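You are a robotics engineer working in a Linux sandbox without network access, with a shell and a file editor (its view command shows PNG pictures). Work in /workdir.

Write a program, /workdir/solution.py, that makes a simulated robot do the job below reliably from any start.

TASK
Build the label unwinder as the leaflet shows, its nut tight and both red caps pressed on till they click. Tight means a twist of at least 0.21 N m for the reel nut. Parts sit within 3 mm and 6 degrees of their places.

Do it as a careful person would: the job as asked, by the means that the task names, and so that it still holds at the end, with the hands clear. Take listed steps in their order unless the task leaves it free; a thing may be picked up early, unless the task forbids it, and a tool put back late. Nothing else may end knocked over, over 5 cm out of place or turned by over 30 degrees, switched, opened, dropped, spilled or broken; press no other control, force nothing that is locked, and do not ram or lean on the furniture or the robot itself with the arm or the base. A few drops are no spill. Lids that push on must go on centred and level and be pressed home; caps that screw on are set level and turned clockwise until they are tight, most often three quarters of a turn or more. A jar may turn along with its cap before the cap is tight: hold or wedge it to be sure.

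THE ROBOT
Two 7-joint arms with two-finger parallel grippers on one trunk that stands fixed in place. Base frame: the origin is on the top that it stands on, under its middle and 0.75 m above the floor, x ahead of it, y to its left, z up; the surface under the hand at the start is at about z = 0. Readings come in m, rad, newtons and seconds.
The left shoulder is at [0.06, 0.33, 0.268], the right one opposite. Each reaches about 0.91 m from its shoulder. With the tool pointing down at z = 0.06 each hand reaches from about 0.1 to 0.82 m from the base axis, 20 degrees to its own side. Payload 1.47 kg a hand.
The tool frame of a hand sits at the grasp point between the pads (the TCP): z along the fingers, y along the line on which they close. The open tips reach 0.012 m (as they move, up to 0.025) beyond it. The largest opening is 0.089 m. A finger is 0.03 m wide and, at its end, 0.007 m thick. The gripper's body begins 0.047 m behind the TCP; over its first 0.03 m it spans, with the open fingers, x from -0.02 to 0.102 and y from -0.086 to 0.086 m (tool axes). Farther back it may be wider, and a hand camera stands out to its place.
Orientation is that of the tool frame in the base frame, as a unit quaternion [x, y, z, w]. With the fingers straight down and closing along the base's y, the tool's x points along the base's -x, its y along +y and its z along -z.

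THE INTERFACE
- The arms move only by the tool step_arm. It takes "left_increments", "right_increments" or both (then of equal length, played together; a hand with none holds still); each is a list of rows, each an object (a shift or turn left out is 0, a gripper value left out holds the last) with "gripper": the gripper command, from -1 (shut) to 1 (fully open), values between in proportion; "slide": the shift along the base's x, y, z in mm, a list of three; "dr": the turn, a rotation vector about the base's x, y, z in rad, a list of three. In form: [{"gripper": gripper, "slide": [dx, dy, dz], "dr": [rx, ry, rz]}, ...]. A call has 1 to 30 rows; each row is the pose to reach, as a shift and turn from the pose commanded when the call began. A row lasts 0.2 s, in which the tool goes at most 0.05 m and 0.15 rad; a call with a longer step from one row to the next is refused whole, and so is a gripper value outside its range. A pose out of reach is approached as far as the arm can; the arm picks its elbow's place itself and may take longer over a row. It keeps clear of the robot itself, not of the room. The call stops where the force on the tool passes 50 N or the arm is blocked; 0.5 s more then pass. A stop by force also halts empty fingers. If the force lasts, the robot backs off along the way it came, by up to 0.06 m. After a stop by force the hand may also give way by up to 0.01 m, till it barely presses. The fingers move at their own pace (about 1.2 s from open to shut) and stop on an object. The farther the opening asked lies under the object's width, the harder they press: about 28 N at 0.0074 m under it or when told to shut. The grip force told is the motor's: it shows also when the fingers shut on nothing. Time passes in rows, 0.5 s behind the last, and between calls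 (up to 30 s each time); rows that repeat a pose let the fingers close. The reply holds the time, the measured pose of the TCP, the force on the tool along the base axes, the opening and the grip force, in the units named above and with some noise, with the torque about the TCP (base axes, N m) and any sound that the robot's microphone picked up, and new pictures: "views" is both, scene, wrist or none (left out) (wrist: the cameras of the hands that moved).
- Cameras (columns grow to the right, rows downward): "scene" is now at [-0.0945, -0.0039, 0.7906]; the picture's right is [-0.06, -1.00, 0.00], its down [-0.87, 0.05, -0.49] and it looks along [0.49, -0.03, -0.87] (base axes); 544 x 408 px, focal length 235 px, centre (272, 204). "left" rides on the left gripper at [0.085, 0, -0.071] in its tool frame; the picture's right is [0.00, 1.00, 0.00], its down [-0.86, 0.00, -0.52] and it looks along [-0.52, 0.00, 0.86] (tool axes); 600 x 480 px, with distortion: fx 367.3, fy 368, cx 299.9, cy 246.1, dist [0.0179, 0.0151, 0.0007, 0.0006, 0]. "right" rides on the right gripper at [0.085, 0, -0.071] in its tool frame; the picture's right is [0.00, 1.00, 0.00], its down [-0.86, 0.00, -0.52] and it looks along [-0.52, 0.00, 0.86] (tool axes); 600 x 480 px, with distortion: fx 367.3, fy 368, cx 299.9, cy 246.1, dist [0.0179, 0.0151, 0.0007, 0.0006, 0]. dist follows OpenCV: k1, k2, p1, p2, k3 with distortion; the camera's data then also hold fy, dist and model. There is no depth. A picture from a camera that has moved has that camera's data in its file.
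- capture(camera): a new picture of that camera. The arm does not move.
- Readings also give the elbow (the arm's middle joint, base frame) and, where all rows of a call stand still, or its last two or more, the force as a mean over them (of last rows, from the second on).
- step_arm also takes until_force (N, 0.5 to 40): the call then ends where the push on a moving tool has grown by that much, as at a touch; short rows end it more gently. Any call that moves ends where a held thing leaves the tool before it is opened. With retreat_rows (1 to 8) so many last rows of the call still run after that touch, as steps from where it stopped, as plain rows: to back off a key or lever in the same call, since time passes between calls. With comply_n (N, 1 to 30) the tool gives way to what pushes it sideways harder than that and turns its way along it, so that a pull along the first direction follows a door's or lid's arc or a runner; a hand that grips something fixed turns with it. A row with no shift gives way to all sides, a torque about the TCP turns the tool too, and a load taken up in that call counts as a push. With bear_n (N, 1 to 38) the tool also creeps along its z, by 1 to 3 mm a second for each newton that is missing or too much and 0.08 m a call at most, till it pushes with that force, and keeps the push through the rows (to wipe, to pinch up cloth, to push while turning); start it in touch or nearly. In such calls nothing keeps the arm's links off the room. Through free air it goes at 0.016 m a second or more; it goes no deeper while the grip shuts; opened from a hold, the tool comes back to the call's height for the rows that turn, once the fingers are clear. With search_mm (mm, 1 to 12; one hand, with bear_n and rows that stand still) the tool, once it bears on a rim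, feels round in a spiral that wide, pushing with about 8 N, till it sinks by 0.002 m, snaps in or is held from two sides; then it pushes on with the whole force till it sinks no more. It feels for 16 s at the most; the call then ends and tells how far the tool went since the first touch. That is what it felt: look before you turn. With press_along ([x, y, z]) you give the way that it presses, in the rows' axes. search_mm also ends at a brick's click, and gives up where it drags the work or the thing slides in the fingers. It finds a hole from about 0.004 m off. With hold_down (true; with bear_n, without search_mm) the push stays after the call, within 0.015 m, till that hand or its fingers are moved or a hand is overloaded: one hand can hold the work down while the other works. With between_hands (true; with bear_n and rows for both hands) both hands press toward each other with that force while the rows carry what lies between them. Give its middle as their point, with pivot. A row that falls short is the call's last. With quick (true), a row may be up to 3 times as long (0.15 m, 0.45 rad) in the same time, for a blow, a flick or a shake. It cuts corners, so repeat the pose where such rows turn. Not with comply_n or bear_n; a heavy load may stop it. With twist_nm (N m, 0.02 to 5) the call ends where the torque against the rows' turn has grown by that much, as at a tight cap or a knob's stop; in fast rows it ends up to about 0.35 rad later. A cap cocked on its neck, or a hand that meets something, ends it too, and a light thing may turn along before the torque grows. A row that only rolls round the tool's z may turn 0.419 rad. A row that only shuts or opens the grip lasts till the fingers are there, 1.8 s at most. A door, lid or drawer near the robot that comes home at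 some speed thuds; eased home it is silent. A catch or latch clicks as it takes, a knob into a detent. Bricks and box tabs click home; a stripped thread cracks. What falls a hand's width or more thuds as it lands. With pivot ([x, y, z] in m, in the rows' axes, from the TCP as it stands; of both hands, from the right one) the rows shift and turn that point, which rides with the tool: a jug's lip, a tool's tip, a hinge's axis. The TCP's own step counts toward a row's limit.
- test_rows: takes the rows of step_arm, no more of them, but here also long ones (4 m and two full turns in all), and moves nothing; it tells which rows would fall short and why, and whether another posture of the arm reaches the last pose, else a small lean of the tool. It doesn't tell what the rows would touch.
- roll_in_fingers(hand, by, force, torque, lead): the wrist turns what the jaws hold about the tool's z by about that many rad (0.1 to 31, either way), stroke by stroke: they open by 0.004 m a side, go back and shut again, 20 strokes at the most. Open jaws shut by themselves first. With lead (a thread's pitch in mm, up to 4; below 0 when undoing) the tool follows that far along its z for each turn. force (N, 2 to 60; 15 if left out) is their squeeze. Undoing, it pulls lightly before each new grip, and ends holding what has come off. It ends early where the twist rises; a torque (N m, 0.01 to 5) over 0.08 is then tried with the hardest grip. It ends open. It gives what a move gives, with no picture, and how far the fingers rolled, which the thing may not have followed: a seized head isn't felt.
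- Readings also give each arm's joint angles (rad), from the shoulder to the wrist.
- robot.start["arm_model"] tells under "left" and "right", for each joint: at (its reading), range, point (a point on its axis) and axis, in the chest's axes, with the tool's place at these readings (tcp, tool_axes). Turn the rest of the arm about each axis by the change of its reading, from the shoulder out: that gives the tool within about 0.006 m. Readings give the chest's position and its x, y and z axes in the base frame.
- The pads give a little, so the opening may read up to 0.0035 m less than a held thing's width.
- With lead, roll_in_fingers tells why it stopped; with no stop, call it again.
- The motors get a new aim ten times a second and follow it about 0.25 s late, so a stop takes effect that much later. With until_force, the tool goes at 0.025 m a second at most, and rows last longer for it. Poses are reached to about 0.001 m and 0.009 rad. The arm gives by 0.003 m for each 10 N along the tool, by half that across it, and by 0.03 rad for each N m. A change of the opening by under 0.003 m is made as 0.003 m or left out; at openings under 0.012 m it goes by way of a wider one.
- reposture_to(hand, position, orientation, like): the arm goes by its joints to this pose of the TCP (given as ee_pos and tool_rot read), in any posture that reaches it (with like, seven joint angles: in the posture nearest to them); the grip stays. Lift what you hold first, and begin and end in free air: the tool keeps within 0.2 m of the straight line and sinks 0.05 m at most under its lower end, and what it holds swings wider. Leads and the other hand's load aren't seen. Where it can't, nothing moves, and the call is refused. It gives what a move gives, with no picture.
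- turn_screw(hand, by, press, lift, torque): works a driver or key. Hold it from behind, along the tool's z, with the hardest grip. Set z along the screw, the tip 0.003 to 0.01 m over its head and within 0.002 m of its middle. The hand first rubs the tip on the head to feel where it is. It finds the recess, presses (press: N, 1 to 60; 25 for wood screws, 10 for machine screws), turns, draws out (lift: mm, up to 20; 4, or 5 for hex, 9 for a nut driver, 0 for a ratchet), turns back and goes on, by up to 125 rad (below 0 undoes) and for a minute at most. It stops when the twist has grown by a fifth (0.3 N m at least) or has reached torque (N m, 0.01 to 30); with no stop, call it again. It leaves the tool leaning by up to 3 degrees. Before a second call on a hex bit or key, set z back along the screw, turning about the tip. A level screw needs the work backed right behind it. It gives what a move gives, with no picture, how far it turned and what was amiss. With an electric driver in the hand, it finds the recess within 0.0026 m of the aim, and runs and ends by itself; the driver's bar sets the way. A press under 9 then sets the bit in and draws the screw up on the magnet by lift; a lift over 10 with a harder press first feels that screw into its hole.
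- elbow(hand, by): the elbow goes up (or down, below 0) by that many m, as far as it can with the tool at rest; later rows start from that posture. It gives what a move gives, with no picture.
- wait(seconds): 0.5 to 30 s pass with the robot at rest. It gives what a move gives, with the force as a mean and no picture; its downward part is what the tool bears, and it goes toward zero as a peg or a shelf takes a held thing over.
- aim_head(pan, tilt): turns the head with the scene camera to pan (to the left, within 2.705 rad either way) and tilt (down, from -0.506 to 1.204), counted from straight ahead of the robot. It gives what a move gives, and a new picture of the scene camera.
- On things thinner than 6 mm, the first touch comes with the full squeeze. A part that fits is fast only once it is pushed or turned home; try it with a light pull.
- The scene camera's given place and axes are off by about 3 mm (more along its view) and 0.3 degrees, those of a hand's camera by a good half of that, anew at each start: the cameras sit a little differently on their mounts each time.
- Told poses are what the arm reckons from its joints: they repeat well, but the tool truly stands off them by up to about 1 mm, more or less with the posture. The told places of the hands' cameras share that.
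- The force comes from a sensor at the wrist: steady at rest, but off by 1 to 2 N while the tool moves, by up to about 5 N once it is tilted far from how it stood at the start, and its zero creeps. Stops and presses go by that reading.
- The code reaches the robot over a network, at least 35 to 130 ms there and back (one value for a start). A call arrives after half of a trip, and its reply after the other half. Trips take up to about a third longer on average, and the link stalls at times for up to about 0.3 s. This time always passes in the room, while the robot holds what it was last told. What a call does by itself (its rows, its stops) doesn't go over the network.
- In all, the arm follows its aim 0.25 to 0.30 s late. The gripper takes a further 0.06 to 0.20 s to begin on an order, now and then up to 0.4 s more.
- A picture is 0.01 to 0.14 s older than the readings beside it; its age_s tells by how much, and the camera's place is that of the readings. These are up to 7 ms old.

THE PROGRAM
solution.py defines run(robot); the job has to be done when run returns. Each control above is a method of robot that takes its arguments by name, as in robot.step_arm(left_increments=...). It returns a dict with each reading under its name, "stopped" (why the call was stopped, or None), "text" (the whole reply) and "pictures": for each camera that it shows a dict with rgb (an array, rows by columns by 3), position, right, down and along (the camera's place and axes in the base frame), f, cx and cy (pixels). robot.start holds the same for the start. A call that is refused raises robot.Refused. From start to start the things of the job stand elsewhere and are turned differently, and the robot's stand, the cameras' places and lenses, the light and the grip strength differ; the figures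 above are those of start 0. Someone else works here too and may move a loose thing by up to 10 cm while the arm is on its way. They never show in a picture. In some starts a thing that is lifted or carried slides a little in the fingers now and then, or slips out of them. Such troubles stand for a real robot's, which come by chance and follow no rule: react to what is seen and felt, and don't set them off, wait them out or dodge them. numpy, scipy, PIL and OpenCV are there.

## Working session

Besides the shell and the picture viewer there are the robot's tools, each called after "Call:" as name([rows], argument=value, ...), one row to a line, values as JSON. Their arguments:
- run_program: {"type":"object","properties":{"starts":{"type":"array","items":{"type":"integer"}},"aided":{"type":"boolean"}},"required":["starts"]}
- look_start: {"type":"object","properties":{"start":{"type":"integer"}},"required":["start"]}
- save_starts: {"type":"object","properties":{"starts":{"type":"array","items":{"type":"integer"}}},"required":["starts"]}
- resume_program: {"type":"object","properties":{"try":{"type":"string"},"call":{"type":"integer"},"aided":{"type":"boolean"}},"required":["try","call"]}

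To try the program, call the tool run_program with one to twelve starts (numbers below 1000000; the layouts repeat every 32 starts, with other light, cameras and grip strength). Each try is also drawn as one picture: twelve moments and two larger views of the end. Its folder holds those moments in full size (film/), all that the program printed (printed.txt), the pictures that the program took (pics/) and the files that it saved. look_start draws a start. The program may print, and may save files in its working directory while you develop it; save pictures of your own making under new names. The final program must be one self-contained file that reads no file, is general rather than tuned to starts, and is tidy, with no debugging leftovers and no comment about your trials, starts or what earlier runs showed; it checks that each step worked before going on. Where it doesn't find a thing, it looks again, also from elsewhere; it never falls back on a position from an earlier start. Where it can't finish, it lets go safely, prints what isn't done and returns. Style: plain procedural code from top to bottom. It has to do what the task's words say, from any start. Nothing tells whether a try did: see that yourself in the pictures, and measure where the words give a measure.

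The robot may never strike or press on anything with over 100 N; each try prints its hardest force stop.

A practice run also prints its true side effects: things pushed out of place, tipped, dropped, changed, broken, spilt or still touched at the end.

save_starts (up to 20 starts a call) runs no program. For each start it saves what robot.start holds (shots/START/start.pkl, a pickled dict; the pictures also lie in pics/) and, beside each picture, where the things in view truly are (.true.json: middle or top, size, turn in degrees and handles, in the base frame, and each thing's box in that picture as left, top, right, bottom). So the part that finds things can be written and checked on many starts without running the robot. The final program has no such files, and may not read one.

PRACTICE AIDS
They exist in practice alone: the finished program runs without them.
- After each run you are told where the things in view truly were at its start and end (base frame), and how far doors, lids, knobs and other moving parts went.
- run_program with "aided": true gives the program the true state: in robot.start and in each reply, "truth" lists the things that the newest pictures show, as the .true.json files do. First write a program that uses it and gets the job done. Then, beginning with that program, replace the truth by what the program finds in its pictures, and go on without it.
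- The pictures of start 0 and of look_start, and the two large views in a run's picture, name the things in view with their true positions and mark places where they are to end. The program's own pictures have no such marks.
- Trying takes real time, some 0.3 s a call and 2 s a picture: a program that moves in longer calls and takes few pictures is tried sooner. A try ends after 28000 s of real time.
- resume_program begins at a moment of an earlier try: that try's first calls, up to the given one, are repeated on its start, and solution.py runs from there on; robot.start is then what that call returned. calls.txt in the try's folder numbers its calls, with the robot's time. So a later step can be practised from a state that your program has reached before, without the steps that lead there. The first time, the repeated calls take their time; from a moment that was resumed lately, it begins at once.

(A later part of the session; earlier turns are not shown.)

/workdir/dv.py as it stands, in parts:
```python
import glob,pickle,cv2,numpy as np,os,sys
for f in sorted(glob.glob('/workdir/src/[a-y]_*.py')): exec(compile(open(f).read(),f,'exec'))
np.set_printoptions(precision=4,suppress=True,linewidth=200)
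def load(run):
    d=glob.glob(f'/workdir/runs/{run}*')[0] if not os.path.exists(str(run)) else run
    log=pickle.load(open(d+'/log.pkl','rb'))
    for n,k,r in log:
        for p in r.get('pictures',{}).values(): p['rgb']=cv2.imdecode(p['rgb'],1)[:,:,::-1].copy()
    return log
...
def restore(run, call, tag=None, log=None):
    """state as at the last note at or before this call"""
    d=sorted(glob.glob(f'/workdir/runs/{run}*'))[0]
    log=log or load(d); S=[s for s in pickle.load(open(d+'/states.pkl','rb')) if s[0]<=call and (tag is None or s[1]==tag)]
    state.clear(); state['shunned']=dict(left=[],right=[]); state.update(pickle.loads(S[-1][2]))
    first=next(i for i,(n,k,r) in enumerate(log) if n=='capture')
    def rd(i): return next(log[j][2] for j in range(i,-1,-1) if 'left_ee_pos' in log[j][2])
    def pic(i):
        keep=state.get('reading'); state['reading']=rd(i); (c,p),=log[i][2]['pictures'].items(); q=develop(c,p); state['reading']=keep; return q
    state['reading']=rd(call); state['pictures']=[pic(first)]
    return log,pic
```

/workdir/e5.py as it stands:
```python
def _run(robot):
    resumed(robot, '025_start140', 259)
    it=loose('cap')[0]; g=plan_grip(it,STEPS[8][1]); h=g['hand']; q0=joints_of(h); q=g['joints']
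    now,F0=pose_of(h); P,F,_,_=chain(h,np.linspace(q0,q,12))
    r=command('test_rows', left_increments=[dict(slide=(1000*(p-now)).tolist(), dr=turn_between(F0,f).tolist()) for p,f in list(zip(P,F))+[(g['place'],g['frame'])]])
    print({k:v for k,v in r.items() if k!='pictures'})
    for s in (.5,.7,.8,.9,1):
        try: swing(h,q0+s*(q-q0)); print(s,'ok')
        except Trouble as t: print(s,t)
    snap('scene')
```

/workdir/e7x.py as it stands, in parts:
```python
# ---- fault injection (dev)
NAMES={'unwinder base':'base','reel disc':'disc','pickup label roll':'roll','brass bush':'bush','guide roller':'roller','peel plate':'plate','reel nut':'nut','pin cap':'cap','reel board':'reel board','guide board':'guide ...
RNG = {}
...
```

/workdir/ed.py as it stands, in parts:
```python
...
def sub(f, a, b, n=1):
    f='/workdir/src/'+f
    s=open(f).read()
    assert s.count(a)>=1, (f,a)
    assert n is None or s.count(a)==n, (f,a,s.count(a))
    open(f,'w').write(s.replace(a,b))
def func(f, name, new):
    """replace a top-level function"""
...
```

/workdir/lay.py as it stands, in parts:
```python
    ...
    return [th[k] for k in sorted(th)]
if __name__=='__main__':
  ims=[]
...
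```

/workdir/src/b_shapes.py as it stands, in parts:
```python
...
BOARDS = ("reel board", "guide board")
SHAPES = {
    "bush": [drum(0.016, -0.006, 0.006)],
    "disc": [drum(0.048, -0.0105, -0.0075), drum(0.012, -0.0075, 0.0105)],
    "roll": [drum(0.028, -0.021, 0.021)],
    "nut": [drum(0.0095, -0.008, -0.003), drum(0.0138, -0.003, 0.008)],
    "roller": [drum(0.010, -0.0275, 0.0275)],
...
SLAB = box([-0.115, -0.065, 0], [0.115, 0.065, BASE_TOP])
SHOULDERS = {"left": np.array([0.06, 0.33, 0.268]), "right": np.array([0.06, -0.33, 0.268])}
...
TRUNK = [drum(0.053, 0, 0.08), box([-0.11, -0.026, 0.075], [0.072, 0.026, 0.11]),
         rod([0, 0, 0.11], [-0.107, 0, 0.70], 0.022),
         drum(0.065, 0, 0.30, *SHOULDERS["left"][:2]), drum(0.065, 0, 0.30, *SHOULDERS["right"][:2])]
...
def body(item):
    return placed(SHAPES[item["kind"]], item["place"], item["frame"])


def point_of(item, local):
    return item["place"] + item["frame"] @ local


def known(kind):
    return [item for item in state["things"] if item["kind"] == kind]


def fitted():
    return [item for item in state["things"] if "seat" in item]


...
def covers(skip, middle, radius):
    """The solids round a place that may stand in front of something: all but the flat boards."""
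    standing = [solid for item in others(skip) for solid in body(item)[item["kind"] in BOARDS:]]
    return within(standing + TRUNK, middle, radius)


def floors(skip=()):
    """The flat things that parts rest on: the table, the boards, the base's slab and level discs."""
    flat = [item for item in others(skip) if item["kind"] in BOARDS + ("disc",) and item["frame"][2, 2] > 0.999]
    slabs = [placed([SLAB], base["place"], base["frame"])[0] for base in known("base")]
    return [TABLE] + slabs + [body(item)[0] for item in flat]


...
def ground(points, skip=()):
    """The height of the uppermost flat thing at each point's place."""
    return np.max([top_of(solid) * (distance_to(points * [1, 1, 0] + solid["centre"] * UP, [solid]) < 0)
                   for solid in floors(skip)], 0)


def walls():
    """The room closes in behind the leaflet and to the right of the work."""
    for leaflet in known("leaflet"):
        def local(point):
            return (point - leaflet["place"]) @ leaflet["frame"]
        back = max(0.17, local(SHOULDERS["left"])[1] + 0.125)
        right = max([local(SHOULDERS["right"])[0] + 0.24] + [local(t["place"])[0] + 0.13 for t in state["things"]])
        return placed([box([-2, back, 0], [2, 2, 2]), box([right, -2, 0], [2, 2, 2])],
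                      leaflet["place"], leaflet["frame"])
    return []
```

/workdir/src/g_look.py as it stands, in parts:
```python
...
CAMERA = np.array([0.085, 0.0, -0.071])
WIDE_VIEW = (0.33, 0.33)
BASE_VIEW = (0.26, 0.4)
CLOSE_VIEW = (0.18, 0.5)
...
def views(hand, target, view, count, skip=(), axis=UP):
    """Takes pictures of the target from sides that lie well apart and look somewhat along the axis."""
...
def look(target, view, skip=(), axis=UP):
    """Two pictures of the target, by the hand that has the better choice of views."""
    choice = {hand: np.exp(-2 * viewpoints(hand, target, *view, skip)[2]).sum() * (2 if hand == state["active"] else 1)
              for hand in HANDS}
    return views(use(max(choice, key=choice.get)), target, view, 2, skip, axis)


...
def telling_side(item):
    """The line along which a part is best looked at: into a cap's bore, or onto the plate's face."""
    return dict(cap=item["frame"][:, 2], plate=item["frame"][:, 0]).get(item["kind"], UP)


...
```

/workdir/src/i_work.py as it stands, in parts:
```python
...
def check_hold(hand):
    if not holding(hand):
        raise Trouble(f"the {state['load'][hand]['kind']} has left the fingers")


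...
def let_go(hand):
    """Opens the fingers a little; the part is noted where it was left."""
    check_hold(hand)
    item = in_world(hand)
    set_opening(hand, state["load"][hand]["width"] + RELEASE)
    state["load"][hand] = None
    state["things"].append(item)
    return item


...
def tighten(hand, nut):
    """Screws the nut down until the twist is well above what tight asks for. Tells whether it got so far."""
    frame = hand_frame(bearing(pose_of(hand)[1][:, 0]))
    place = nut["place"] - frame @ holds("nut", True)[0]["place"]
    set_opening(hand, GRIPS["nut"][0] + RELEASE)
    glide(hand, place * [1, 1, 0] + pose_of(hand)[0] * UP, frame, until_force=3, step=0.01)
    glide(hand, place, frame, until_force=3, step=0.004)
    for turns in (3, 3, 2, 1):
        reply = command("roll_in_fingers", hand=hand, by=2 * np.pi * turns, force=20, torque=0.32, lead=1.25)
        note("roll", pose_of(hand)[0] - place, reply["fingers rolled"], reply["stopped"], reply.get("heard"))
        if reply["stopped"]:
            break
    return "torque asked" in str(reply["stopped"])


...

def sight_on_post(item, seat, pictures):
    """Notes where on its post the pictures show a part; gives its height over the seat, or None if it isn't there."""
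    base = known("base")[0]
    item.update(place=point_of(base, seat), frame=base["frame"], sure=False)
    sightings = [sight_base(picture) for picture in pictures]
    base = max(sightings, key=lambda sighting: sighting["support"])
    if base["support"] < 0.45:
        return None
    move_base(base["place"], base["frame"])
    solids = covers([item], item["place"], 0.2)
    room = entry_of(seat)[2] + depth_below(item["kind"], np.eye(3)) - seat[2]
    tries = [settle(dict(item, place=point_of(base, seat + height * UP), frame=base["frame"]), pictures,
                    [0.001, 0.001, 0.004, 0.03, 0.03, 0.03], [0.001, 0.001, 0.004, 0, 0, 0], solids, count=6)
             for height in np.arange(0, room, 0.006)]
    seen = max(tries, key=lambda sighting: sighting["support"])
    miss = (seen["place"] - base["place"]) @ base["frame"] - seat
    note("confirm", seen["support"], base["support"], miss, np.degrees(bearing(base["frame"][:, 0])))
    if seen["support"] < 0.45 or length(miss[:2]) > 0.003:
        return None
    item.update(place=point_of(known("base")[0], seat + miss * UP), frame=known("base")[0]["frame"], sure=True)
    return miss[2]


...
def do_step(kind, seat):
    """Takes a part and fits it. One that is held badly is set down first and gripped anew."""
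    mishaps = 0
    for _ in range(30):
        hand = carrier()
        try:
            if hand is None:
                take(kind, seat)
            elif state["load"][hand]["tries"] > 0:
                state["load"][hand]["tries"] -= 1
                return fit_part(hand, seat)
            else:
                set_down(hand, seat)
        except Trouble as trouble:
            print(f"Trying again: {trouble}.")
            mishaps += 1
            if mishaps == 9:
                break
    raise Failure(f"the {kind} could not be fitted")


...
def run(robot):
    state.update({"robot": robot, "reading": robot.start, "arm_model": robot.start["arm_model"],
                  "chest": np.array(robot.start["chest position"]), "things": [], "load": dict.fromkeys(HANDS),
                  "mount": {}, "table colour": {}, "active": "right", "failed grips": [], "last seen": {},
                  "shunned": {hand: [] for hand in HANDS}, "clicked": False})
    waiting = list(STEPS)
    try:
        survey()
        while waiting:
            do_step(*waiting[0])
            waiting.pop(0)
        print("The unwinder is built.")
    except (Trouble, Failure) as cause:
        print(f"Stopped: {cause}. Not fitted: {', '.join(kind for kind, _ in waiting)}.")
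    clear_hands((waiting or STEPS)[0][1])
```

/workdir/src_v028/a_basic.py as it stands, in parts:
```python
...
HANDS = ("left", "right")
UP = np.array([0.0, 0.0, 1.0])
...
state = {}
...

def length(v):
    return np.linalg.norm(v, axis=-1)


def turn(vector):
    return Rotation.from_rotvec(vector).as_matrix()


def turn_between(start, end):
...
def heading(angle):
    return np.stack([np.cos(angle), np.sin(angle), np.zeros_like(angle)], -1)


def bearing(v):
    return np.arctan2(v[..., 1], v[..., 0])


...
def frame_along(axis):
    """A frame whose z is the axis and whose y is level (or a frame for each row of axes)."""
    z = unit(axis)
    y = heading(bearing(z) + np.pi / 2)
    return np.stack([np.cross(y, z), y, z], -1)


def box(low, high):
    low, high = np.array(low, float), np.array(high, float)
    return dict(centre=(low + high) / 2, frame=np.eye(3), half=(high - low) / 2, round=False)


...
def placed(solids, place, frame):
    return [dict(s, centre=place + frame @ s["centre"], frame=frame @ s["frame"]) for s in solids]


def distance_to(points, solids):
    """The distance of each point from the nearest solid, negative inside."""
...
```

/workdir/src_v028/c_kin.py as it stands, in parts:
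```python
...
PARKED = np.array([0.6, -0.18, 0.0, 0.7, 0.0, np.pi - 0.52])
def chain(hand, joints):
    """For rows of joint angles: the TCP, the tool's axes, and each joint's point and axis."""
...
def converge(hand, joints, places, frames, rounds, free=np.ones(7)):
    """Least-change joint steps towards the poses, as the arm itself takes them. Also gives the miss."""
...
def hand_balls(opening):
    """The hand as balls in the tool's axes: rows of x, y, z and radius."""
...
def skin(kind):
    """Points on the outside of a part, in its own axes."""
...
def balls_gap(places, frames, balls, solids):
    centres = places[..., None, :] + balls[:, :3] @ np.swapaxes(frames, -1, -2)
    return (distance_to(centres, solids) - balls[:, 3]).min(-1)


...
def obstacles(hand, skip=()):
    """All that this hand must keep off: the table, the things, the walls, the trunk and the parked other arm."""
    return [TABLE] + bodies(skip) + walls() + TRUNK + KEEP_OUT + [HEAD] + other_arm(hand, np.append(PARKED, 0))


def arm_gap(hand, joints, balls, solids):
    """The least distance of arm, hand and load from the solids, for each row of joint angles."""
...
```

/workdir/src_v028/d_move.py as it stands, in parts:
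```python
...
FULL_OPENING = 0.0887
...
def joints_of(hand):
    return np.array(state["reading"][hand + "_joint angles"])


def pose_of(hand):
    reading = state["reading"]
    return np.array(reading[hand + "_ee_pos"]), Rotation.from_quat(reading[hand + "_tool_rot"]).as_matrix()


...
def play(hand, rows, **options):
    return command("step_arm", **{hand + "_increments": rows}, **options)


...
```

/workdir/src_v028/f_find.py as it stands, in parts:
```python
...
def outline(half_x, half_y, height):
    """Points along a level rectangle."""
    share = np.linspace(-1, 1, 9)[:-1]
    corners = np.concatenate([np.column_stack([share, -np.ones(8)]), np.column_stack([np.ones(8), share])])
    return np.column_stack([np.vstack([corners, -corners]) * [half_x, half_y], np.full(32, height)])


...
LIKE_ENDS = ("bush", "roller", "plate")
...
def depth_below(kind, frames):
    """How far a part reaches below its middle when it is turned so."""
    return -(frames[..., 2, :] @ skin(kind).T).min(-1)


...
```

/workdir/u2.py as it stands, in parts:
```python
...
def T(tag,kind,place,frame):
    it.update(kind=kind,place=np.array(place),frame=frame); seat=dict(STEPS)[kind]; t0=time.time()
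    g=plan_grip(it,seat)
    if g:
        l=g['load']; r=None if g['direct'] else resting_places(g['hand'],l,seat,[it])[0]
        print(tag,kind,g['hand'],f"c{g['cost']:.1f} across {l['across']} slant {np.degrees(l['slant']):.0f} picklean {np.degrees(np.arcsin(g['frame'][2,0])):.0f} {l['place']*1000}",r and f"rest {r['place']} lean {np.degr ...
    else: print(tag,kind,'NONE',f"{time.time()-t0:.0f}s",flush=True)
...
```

```bash
cd /workdir && export OMP_NUM_THREADS=1 OPENBLAS_NUM_THREADS=1 && cat > ksim.py <<'E'
"""offline planning test with ideal sight and an ideal robot:  python3 ksim.py first last"""
import glob,pickle,sys,time,copy,traceback
for f in sorted(glob.glob('/workdir/src/[a-y]_*.py')): exec(compile(open(f).read(),f,'exec'))
np.set_printoptions(precision=3,suppress=True,linewidth=200)
POOL,AM=pickle.load(open('/workdir/pool.pkl','rb')); KEYS=sorted(POOL)
def room(th):
    r,g=th[2]['place'],th[3]['place']; return (r+g)/2,turn(bearing(g-r)*UP)
def carry(items,a,b):
    R=b[1]@a[1].T; return [dict(t,place=b[0]+R@(t['place']-a[0]),frame=R@t['frame']) for t in items]
def pts(t):
    if t['kind'] in BOARDS+('base',):
        h=SHAPES[t['kind']][0]['half']; return t['place']+outline(h[0],h[1],.006)@t['frame'].T
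    return t['place']+skin(t['kind'])@t['frame'].T
def slabs(ts): return [s for t in ts for s in body(t)+(placed([SLAB],t['place'],t['frame']) if t['kind']=='base' else [])]
def layout(seed):
    rng=np.random.default_rng(seed)
    while True:
        A,B,C,D=(POOL[k] for k in rng.choice(KEYS,4)); o,R=room(A); W=(o+rng.normal(0,.008,3)*[1,1,0],turn(rng.normal(0,.03)*UP)@R)
        lf,base=carry(B[:2],room(B),W); base['frame']=turn(rng.normal(0,.15)*UP)@base['frame']; base['place']=base['place']*[1,1,0]
        reel=carry([t for t in C if t['kind'] in ('reel board','disc','roll','bush')],room(C),W)
        guide=carry([t for t in D if t['kind'] in ('guide board','plate','cap','roller','nut')],room(D),W)
        G=[[base],reel,guide]
        if all(distance_to(np.vstack([pts(t) for t in g]),slabs([t for h in G if h is not g for t in h]+[lf])+TRUNK).min()>.002 for g in G): break
    th=[lf,base,reel[0],guide[0]]+reel[1:]+guide[1:]; state['things']=th
    for t in th[4:]:
        t['sure']=t['frame'][2,2]>.9999
        if t['kind']!='plate' and rng.uniform()<.25:
            for _ in range(40):
                fr=frame_along(heading(rng.uniform(0,6.3))) if t['kind'] in('roller','nut','cap') and rng.uniform()<.4 else np.eye(3)
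                p=(t['place']+rng.uniform(.03,.09)*heading(rng.uniform(0,6.3)))*[1,1,0]; p[2]=ground(p,[t])+depth_below(t['kind'],fr)
                n=dict(t,place=p,frame=fr); q=pts(n)
                if distance_to(q,floors([t])).min()>-1e-4 and distance_to(q,covers([t],p,.3)).min()>.006 and np.ptp(ground(q,[t]))==0 and ground(p,[t])<.01:
                    t.update(n,sure=False); break
    return th
class Refused(Exception): pass
class Fake:
    Refused=Refused
    def __init__(s):
        s.q={h:np.append(PARKED,0.) for h in HANDS}; s.o={h:FULL_OPENING for h in HANDS}; s.n=0; s.want=None
        s.start=dict(s.read(),arm_model=AM); s.start['chest position']=[0,0,.268]
    def read(s,**k):
        r=dict(stopped=None,**k); s.n+=1
        for h in HANDS:
            t,R,_,_=chain(h,s.q[h]); r.update({h+'_ee_pos':t[0],h+'_tool_rot':Rotation.from_matrix(R[0]).as_quat(),h+'_opening':s.o[h],h+'_joint angles':s.q[h],h+'_force':[0,0,0]})
        return r
    def reposture_to(s,hand,position,orientation,like): s.q[hand]=np.array(like); return s.read()
    def step_arm(s,**k):
        h='left' if 'left_increments' in k else 'right'; t,R,_,_=chain(h,s.q[h]); lim=np.array(AM[h]['range'])
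        for row in k[h+'_increments']:
            if 'gripper' in row: s.o[h]=max((row['gripper']+1)/2*FULL_OPENING,s.want or 0)
            if 'slide' in row:
                q,m=converge(h,s.q[h],t+np.array(row['slide'])/1000,turn(np.array(row['dr'],float))@R,6); s.q[h]=q[0]
                if m[0]>1e-3 or np.any(q[0]<lim[:,0]+.03) or np.any(q[0]>lim[:,1]-.03): EV.append(f'!LIMIT{q[0].round(2).tolist()}'); break
        g=arm_gap(h,s.q[h],hand_balls(.03)[-3:],obstacles(h))[0]
        if g<0: EV.append(f'!ARM{g:.3f}')
        g=balls_gap(*chain(h,s.q[h])[:2],hand_balls(s.o[h]),TRUNK+body(known('leaflet')[0])+walls())[0]
        if g<0: EV.append(f'!HAND{g:.3f}')
        return s.read(heard='snap' if k.get('bear_n',0)>10 else None)
    def roll_in_fingers(s,**k): return dict(s.read(),stopped='torque asked',**{'fingers rolled':1})
EV=[]; SNAP=[]; _print=print
def print(*a): EV.append('<'+' '.join(map(str,a)).replace('Trying again: ','')[:70]+'>')
def note(*a):
    if a[0]=='plan': EV.append(f"|{a[1]['kind']}:{a[2][0]}"+('' if a[3] else f"*{a[4]:.0f}"))
def snap(c):
    if c=='scene': return {}
    t,R=pose_of(c); return dict(position=t+R@CAMERA,tool=(t,R))
def sight_base(p): return dict(known('base')[0],support=.9)
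def find_base(hand):
    b=known('base')[0]; views(hand,b['place']+.04*UP,BASE_VIEW,3,[b]+fitted()); state['mount'][hand]=0
def survey():
    state['things']=TH; state['pictures']=[dict(clear=np.ones((20,20),'f'))]
    for k in BOARDS[::-1]: look(known(k)[0]['place'],WIDE_VIEW,known(k))
def likeness(p,m): return p['clear']
def project(p,x): return np.full(x.shape[:-1]+(2,),10.),0
def inspect(item):
    look(item['place'],CLOSE_VIEW,[item],telling_side(item)); item['sure']=True; return True
def last_look(hand,item): return item['place']
def measure_load(hand,p): check_hold(hand); state['robot'].want=None
def sight_on_post(item,seat,P):
    b=known('base')[0]; item.update(place=point_of(b,seat),frame=b['frame'],sure=True); return .002 if len(P)==1 and RNG.uniform()<.3 else 0.
_pick=pick_up
def pick_up(item,grip): state['robot'].want=grip['load']['width']; _pick(item,grip)
_set=set_down
def set_down(hand,seat):
    _set(hand,seat); t=state['things'][-1]; z=t['frame'][:,2]; k=t['kind']
    if k!='plate':
        t['frame']=np.eye(3) if (abs(z[2]) if k in LIKE_ENDS else z[2])>.8 else frame_along(z*[1,1,0]) if z[2]>-.8 else frame_along([1e-3,0,-1])
        t['place'][2]=ground(t['place'],[t])+depth_below(k,t['frame'])
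_take=take
def take(kind,seat):
    SNAP.append(copy.deepcopy({k:v for k,v in state.items() if k!='robot'})); _take(kind,seat)
def prepare(seed):
    global TH,RNG
    state.clear(); state.update(arm_model=AM,chest=np.array([0,0,.268])); TH=layout(seed); RNG=np.random.default_rng(seed); EV.clear(); SNAP.clear()
def reload(seed,i=-1):
    state.clear(); state.update(pickle.load(open(f'/workdir/ks/{seed}.pkl','rb'))[i])
if __name__=='__main__':
    for seed in (range(int(sys.argv[1]),int(sys.argv[2])) if ',' not in sys.argv[1] else map(int,sys.argv[1].strip(',').split(','))):
        prepare(seed); t0=time.time(); rb=Fake()
        try: run(rb)
        except Exception: EV.append('!CRASH '+traceback.format_exc())
        ok='<The unwinder is built.>' in EV; odd=[e for e in EV if e[0] in '<!' and 'built' not in e]
        ev=[e for i,e in enumerate(EV) if i==0 or e!=EV[i-1]]
        _print(seed,'ok' if ok else 'FAIL',f'{time.time()-t0:.0f}s',rb.n,'regrasps',sum('*' in e for e in EV),' '.join(ev)[:900] if odd or not ok else '',flush=True)
        if odd or not ok: pickle.dump(SNAP,open(f'/workdir/ks/{seed}.pkl','wb'))
E
mkdir -p ks
(timeout 500 python3 ksim.py 0 50 > o1.txt 2>&1 &  timeout 500 python3 ksim.py 50 100 > o2.txt 2>&1; wait); cat o1.txt o2.txt
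```

```text
0 ok 29s 213 regrasps 2 |bush:r |disc:r |roll:r |disc:r*-20 |disc:r |nut:r |roller:r |cap:r |cap:r*75 !ARM-0.040 !HAND-0.040 !ARM-0.040 !HAND-0.040 |cap:r |plate:r <The unwinder is built.>
1 ok 42s 245 regrasps 3 
2 ok 48s 226 regrasps 1 |bush:r*-35 |bush:l |disc:l |roll:r |disc:r |nut:r |roller:r |cap:r !HAND-0.005 |plate:r <The unwinder is built.>
3 ok 88s 227 regrasps 2 
4 ok 21s 195 regrasps 1 
5 ok 47s 244 regrasps 3 
6 ok 29s 198 regrasps 1 |bush:r*-20 |bush:l |disc:r |roll:r |disc:r |nut:r !HAND-0.003 |roller:r |cap:r |plate:r <The unwinder is built.>
7 ok 72s 263 regrasps 4 
8 ok 44s 216 regrasps 2 
50 ok 40s 250 regrasps 3 |bush:l |disc:l |roll:l |disc:r |nut:r*-45 |nut:r |roller:r |roller:r*-110 |roller:r |cap:r !HAND-0.015 |cap:r*65 |cap:r |plate:r <The unwinder is built.>
51 ok 83s 201 regrasps 1 
52 ok 358s 313 regrasps 6 
```

```bash
cd /workdir && export OMP_NUM_THREADS=1 OPENBLAS_NUM_THREADS=1 && python3 - <<'E'
s=open('ksim.py').read()
s=s.replace("""        g=balls_gap(*chain(h,s.q[h])[:2],hand_balls(s.o[h]),TRUNK+body(known('leaflet')[0])+walls())[0]
        if g<0: EV.append(f'!HAND{g:.3f}')""","""        for n,S in (('trunk',TRUNK),('leaflet',body(known('leaflet')[0])),('wall',walls())):
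            g=balls_gap(*chain(h,s.q[h])[:2],hand_balls(s.o[h]),S)[0]
            if g<0: EV.append(f'!{n}{g:.3f}')""")
open('ksim.py','w').write(s)
E
(timeout 500 python3 ksim.py 0,2,6,50 > o1.txt 2>&1 &  timeout 550 python3 -m cProfile -s cumtime ksim.py 52, > o2.txt 2>&1; wait); cat o1.txt; head -40 o2.txt | cut -c1-150
```

```text
0 ok 30s 213 regrasps 2 |bush:r |disc:r |roll:r |disc:r*-20 |disc:r |nut:r |roller:r |cap:r |cap:r*75 !ARM-0.040 !wall-0.040 !ARM-0.040 !wall-0.040 |cap:r |plate:r <The unwinder is built.>
2 ok 48s 226 regrasps 1 |bush:r*-35 |bush:l |disc:l |roll:r |disc:r |nut:r |roller:r |cap:r !wall-0.005 |plate:r <The unwinder is built.>
6 ok 27s 198 regrasps 1 |bush:r*-20 |bush:l |disc:r |roll:r |disc:r |nut:r !wall-0.003 |roller:r |cap:r |plate:r <The unwinder is built.>
50 ok 39s 250 regrasps 3 |bush:l |disc:l |roll:l |disc:r |nut:r*-45 |nut:r |roller:r |roller:r*-110 |roller:r |cap:r !wall-0.015 |cap:r*65 |cap:r |plate:r <The unwinder is built.>
52 ok 385s 313 regrasps 6 
         78084839 function calls (78058755 primitive calls) in 385.379 seconds

   Ordered by: cumulative time

   ncalls  tottime  percall  cumtime  percall filename:lineno(function)
    386/1    0.003    0.000  385.403  385.403 {built-in method builtins.exec}
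        1    0.001    0.001  385.403  385.403 ksim.py:1(<module>)
        1    0.000    0.000  384.947  384.947 i_work.py:333(run)
       10    0.000    0.000  383.137   38.314 i_work.py:301(do_step)
       16    0.000    0.000  371.022   23.189 ksim.py:91(take)
       16    0.055    0.003  371.005   23.188 i_work.py:117(take)
    24874  107.969    0.004  319.744    0.013 a_basic.py:93(distance_to)
     8030    3.238    0.000  315.183    0.039 c_kin.py:107(balls_gap)
       21    0.066    0.003  302.785   14.418 h_plan.py:247(plan_grip)
       51    0.639    0.013  258.779    5.074 h_plan.py:77(grips)
  1607588  189.313    0.000  189.313    0.000 {method 'reduce' of 'numpy.ufunc' objects}
   442468    0.220    0.000  133.651    0.000 {method 'max' of 'numpy.ndarray' objects}
   442468    0.124    0.000  133.431    0.000 _methods.py:41(_amax)
   419341    0.755    0.000   69.735    0.000 a_basic.py:31(length)
   465459   14.174    0.000   69.234    0.000 _linalg.py:2623(norm)
      131    0.040    0.000   67.464    0.515 d_move.py:79(route)
     6661    0.255    0.000   64.245    0.010 c_kin.py:124(arm_gap)
       17    0.005    0.000   59.261    3.486 g_look.py:32(views)
       12    0.001    0.000   56.065    4.672 g_look.py:50(look)
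       10    0.000    0.000   54.313    5.431 ksim.py:76(inspect)
      921    0.072    0.000   52.440    0.057 d_move.py:85(first_clear)
     4970    0.178    0.000   52.072    0.010 d_move.py:62(keeps_off)
      132    0.000    0.000   36.388    0.276 {built-in method builtins.next}
       72    0.002    0.000   34.944    0.485 g_look.py:42(<genexpr>)
    14840    2.539    0.000   33.563    0.002 h_plan.py:204(stances)
       78    0.004    0.000   31.262    0.401 d_move.py:124(travel)
   413875    3.542    0.000   25.730    0.000 a_basic.py:59(hand_frame)
   443121    5.274    0.000   17.159    0.000 numeric.py:1556(cross)
    42923    6.550    0.000   15.161    0.000 c_kin.py:8(chain)
     2942    1.120    0.000   14.204    0.005 c_kin.py:24(converge)
      725    0.015    0.000   13.949    0.019 c_kin.py:133(postures)
       16    0.000    0.000   12.040    0.752 ksim.py:83(pick_up)
       16    0.002    0.000   12.040    0.752 i_work.py:67(pick_up)
   791062   10.107    0.000   10.817    0.000 shape_base.py:380(stack)
```

```bash
cd /workdir && export OMP_NUM_THREADS=1 OPENBLAS_NUM_THREADS=1 && python3 - <<'E'
from ed import *
func('a_basic.py','unit','''
def length(v):
    return np.sqrt(np.einsum("...i,...i", v, v))


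def unit(v):
    return np.asarray(v, float) / np.maximum(length(v), 1e-12)[..., None]
''')
sub('a_basic.py','''def length(v):
    return np.linalg.norm(v, axis=-1)


''','')
func('a_basic.py','distance_to','''
def in_axes_of(solid, vectors):
    """The x, y and z of the vectors along a solid's axes, as three arrays."""
    return (solid["frame"].T @ vectors.reshape(-1, 3).T).reshape((3,) + vectors.shape[:-1])


def distance_to(points, solids):
    """The distance of each point from the nearest solid, negative inside."""
    nearest = np.full(points.shape[:-1], 1.0)
    for solid in solids:
        x, y, z = (np.abs(a - b) for a, b in zip(in_axes_of(solid, points), solid["centre"] @ solid["frame"]))
        extents = (z, np.sqrt(x * x + y * y)) if solid["round"] else (z, y, x)
        beyond = np.array([extent - half for extent, half in zip(extents, solid["half"][::-1])])
        nearest = np.minimum(nearest, np.sqrt(np.sum(np.maximum(beyond, 0) ** 2, 0)) + np.minimum(beyond.max(0), 0))
    return nearest
''')
func('b_shapes.py','walls','''
def walls():
    """The room closes in behind the leaflet and to the right of the work, though not where a part has stood."""
    for leaflet in known("leaflet"):
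        def local(point):
            return (point - leaflet["place"]) @ leaflet["frame"]
        back = max(0.17, local(SHOULDERS["left"])[1] + 0.125)
        beyond_parts = [local(item["place"])[0] + 0.085 for item in state["things"] if item.get("sure")]
        state["room to the right"] = max([state["room to the right"]] + beyond_parts)
        right = max(state["room to the right"], local(SHOULDERS["right"])[0] + 0.24)
        return placed([box([-2, back, 0], [2, 2, 2]), box([right, -2, 0], [2, 2, 2])],
                      leaflet["place"], leaflet["frame"])
    return []
''')
sub('i_work.py','''"clicked": False})''','''"room to the right": 0.46, "clicked": False})''')
E
sed -i "s/state\['shunned'\]=dict(left=\[\],right=\[\]);/state['shunned']=dict(left=[],right=[]); state['room to the right']=.46;/" dv.py resume.py
cat > x7.py <<'E'
from dv import *
import time
old={}
exec(open('src_v028/a_basic.py').read(),old)
log,pic=restore('028_start242',200)
S=obstacles('left'); rng=np.random.default_rng(0)
for shape in ((3,),(5,3),(30,80,3),(3000,80,3)):
    P=rng.uniform(-.1,.5,shape); t=time.time(); a=old['distance_to'](P,S); t1=time.time(); b=distance_to(P,S); print(shape,np.abs(a-b).max(),t1-t,time.time()-t1)
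print(length([1,2,2]),unit([1,2,2]),length(np.zeros((0,3))),length((0,0,0)))
E
python3 x7.py; cat th1.py | head -30
```

```text
(3,) 0.0 0.0006601810455322266 0.0006814002990722656
(5, 3) 0.0 0.0005514621734619141 0.0007541179656982422
(30, 80, 3) 4.440892098500626e-16 0.0072824954986572266 0.001749277114868164
(3000, 80, 3) 4.440892098500626e-16 0.8787314891815186 0.1937880516052246
3.0 [0.3333 0.6667 0.6667] [] 0.0
TH=[('base',[0.32, -0.125, 0.0],179.0,False),('roller',[0.506, -0.181, 0.036],-167.0,False),('roller',[0.579, -0.179, 0.036],-46.0,False),('plate',[0.628, -0.236, 0.038],-32.0,False),('cap',[0.611, -0.215, 0.016],2.0,False),('cap',[0.499, -0.283, 0.016],163.0,False),('leaflet',[0.4317, 0.0212, 0.0],-41.0,False),('guide board',[0.556, -0.238, 0.0],-32.0,False),('bush',[0.37, -0.1259, 0.018],0,True),('disc',[0.37, -0.1259, 0.0345],0,True),('roll',[0.37, -0.1259, 0.048],0,True),('disc',[0.37, -0.1259, 0.0795],0,True)]
AM={'left': {'at': [0.42586, 0.11938, 0.24243, 1.44007, -0.02827, 1.58458, -2.47488], 'range': [[-3.05433, 3.05433], [-2.02458, 2.05949], [-3.05433, 3.05433], [-0.05236, 3.15905], [-3.05433, 3.05433], [-1.65806, 3.10669], [-3.05433, 3.05433]], 'point': [[0.06, 0.33, 0.0], [0.06, 0.33, 0.0], [0.0918, 0.3156, 0.2909], [0.1327, 0.2832, 0.2849], [0.4024, 0.074, 0.3674], [0.4024, 0.074, 0.3674], [0.4622, 0.027, 0.2704]], 'axis': [[0.0, 0.0, -1.0], [0.4131, 0.9107, 0.0], [-0.1085, 0.0492, -0.9929], [0.6181, 0.7856, -0.0286], [-0.7861, 0.6179, -0.0147], [0.618, 0.7862, -0.0004], [-0.0005, 0.0009, 1.0]], 'slides': [False, False, False, False, False, False, False], 'tcp': [0.4623, 0.0268, 0.1206], 'tool_axes': [[-1.0, -0.0005, -0.0005], [-0.0005, 1.0, -0.0009], [0.0005, -0.0009, -1.0]]}, 'right': {'at': [1.84656, -0.49288, -1.48039, 1.59575, -0.49183, 1.59087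, -2.77211], 'range': [[-3.05433, 3.05433], [-2.02458, 2.05949], [-3.05433, 3.05433], [-0.05236, 3.15905], [-3.05433, 3.05433], [-1.65806, 3.10669], [-3.05433, 3.05433]], 'point': [[0.06, -0.33, 0.0], [0.06, -0.33, 0.0], [0.0977, -0.4634, 0.2582], [0.1469, -0.4451, 0.2604], [0.4783, -0.3568, 0.3358], [0.4783, -0.3568, 0.3358], [0.5493, -0.3296, 0.2389]], 'axis': [[0.0, 0.0, 1.0], [-0.9622, -0.2723, 0.0], [0.1288, -0.4553, 0.881], [-0.3257, 0.8197, 0.4712], [0.9331, 0.3589, 0.0207], [-0.359, 0.9333, -0.0011], [0.001, -0.0008, -1.0]], 'slides': [False, False, False, False, False, False, False], 'tcp': [0.5495, -0.3297, 0.0891], 'tool_axes': [[-1.0, 0.0023, -0.001], [0.0023, 1.0, -0.0008], [0.001, -0.0008, -1.0]]}}
```

```bash
cd /workdir && cat final.sh build.sh && wc -l src/*
```

```text
#!/bin/sh
cd /workdir; cat src/[a-y]_*.py | grep -v '^ *note(' > solution.py; python3 -m py_compile solution.py; wc -l solution.py
#!/bin/sh
cd /workdir; cat src/[a-y]_*.py dev.py > solution.py; python3 -m py_compile solution.py && wc -l solution.py
  123 src/a_basic.py
  123 src/b_shapes.py
  140 src/c_kin.py
  144 src/d_move.py
  280 src/e_see.py
  198 src/f_find.py
  195 src/g_look.py
  264 src/h_plan.py
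  347 src/i_work.py
 1814 total
```

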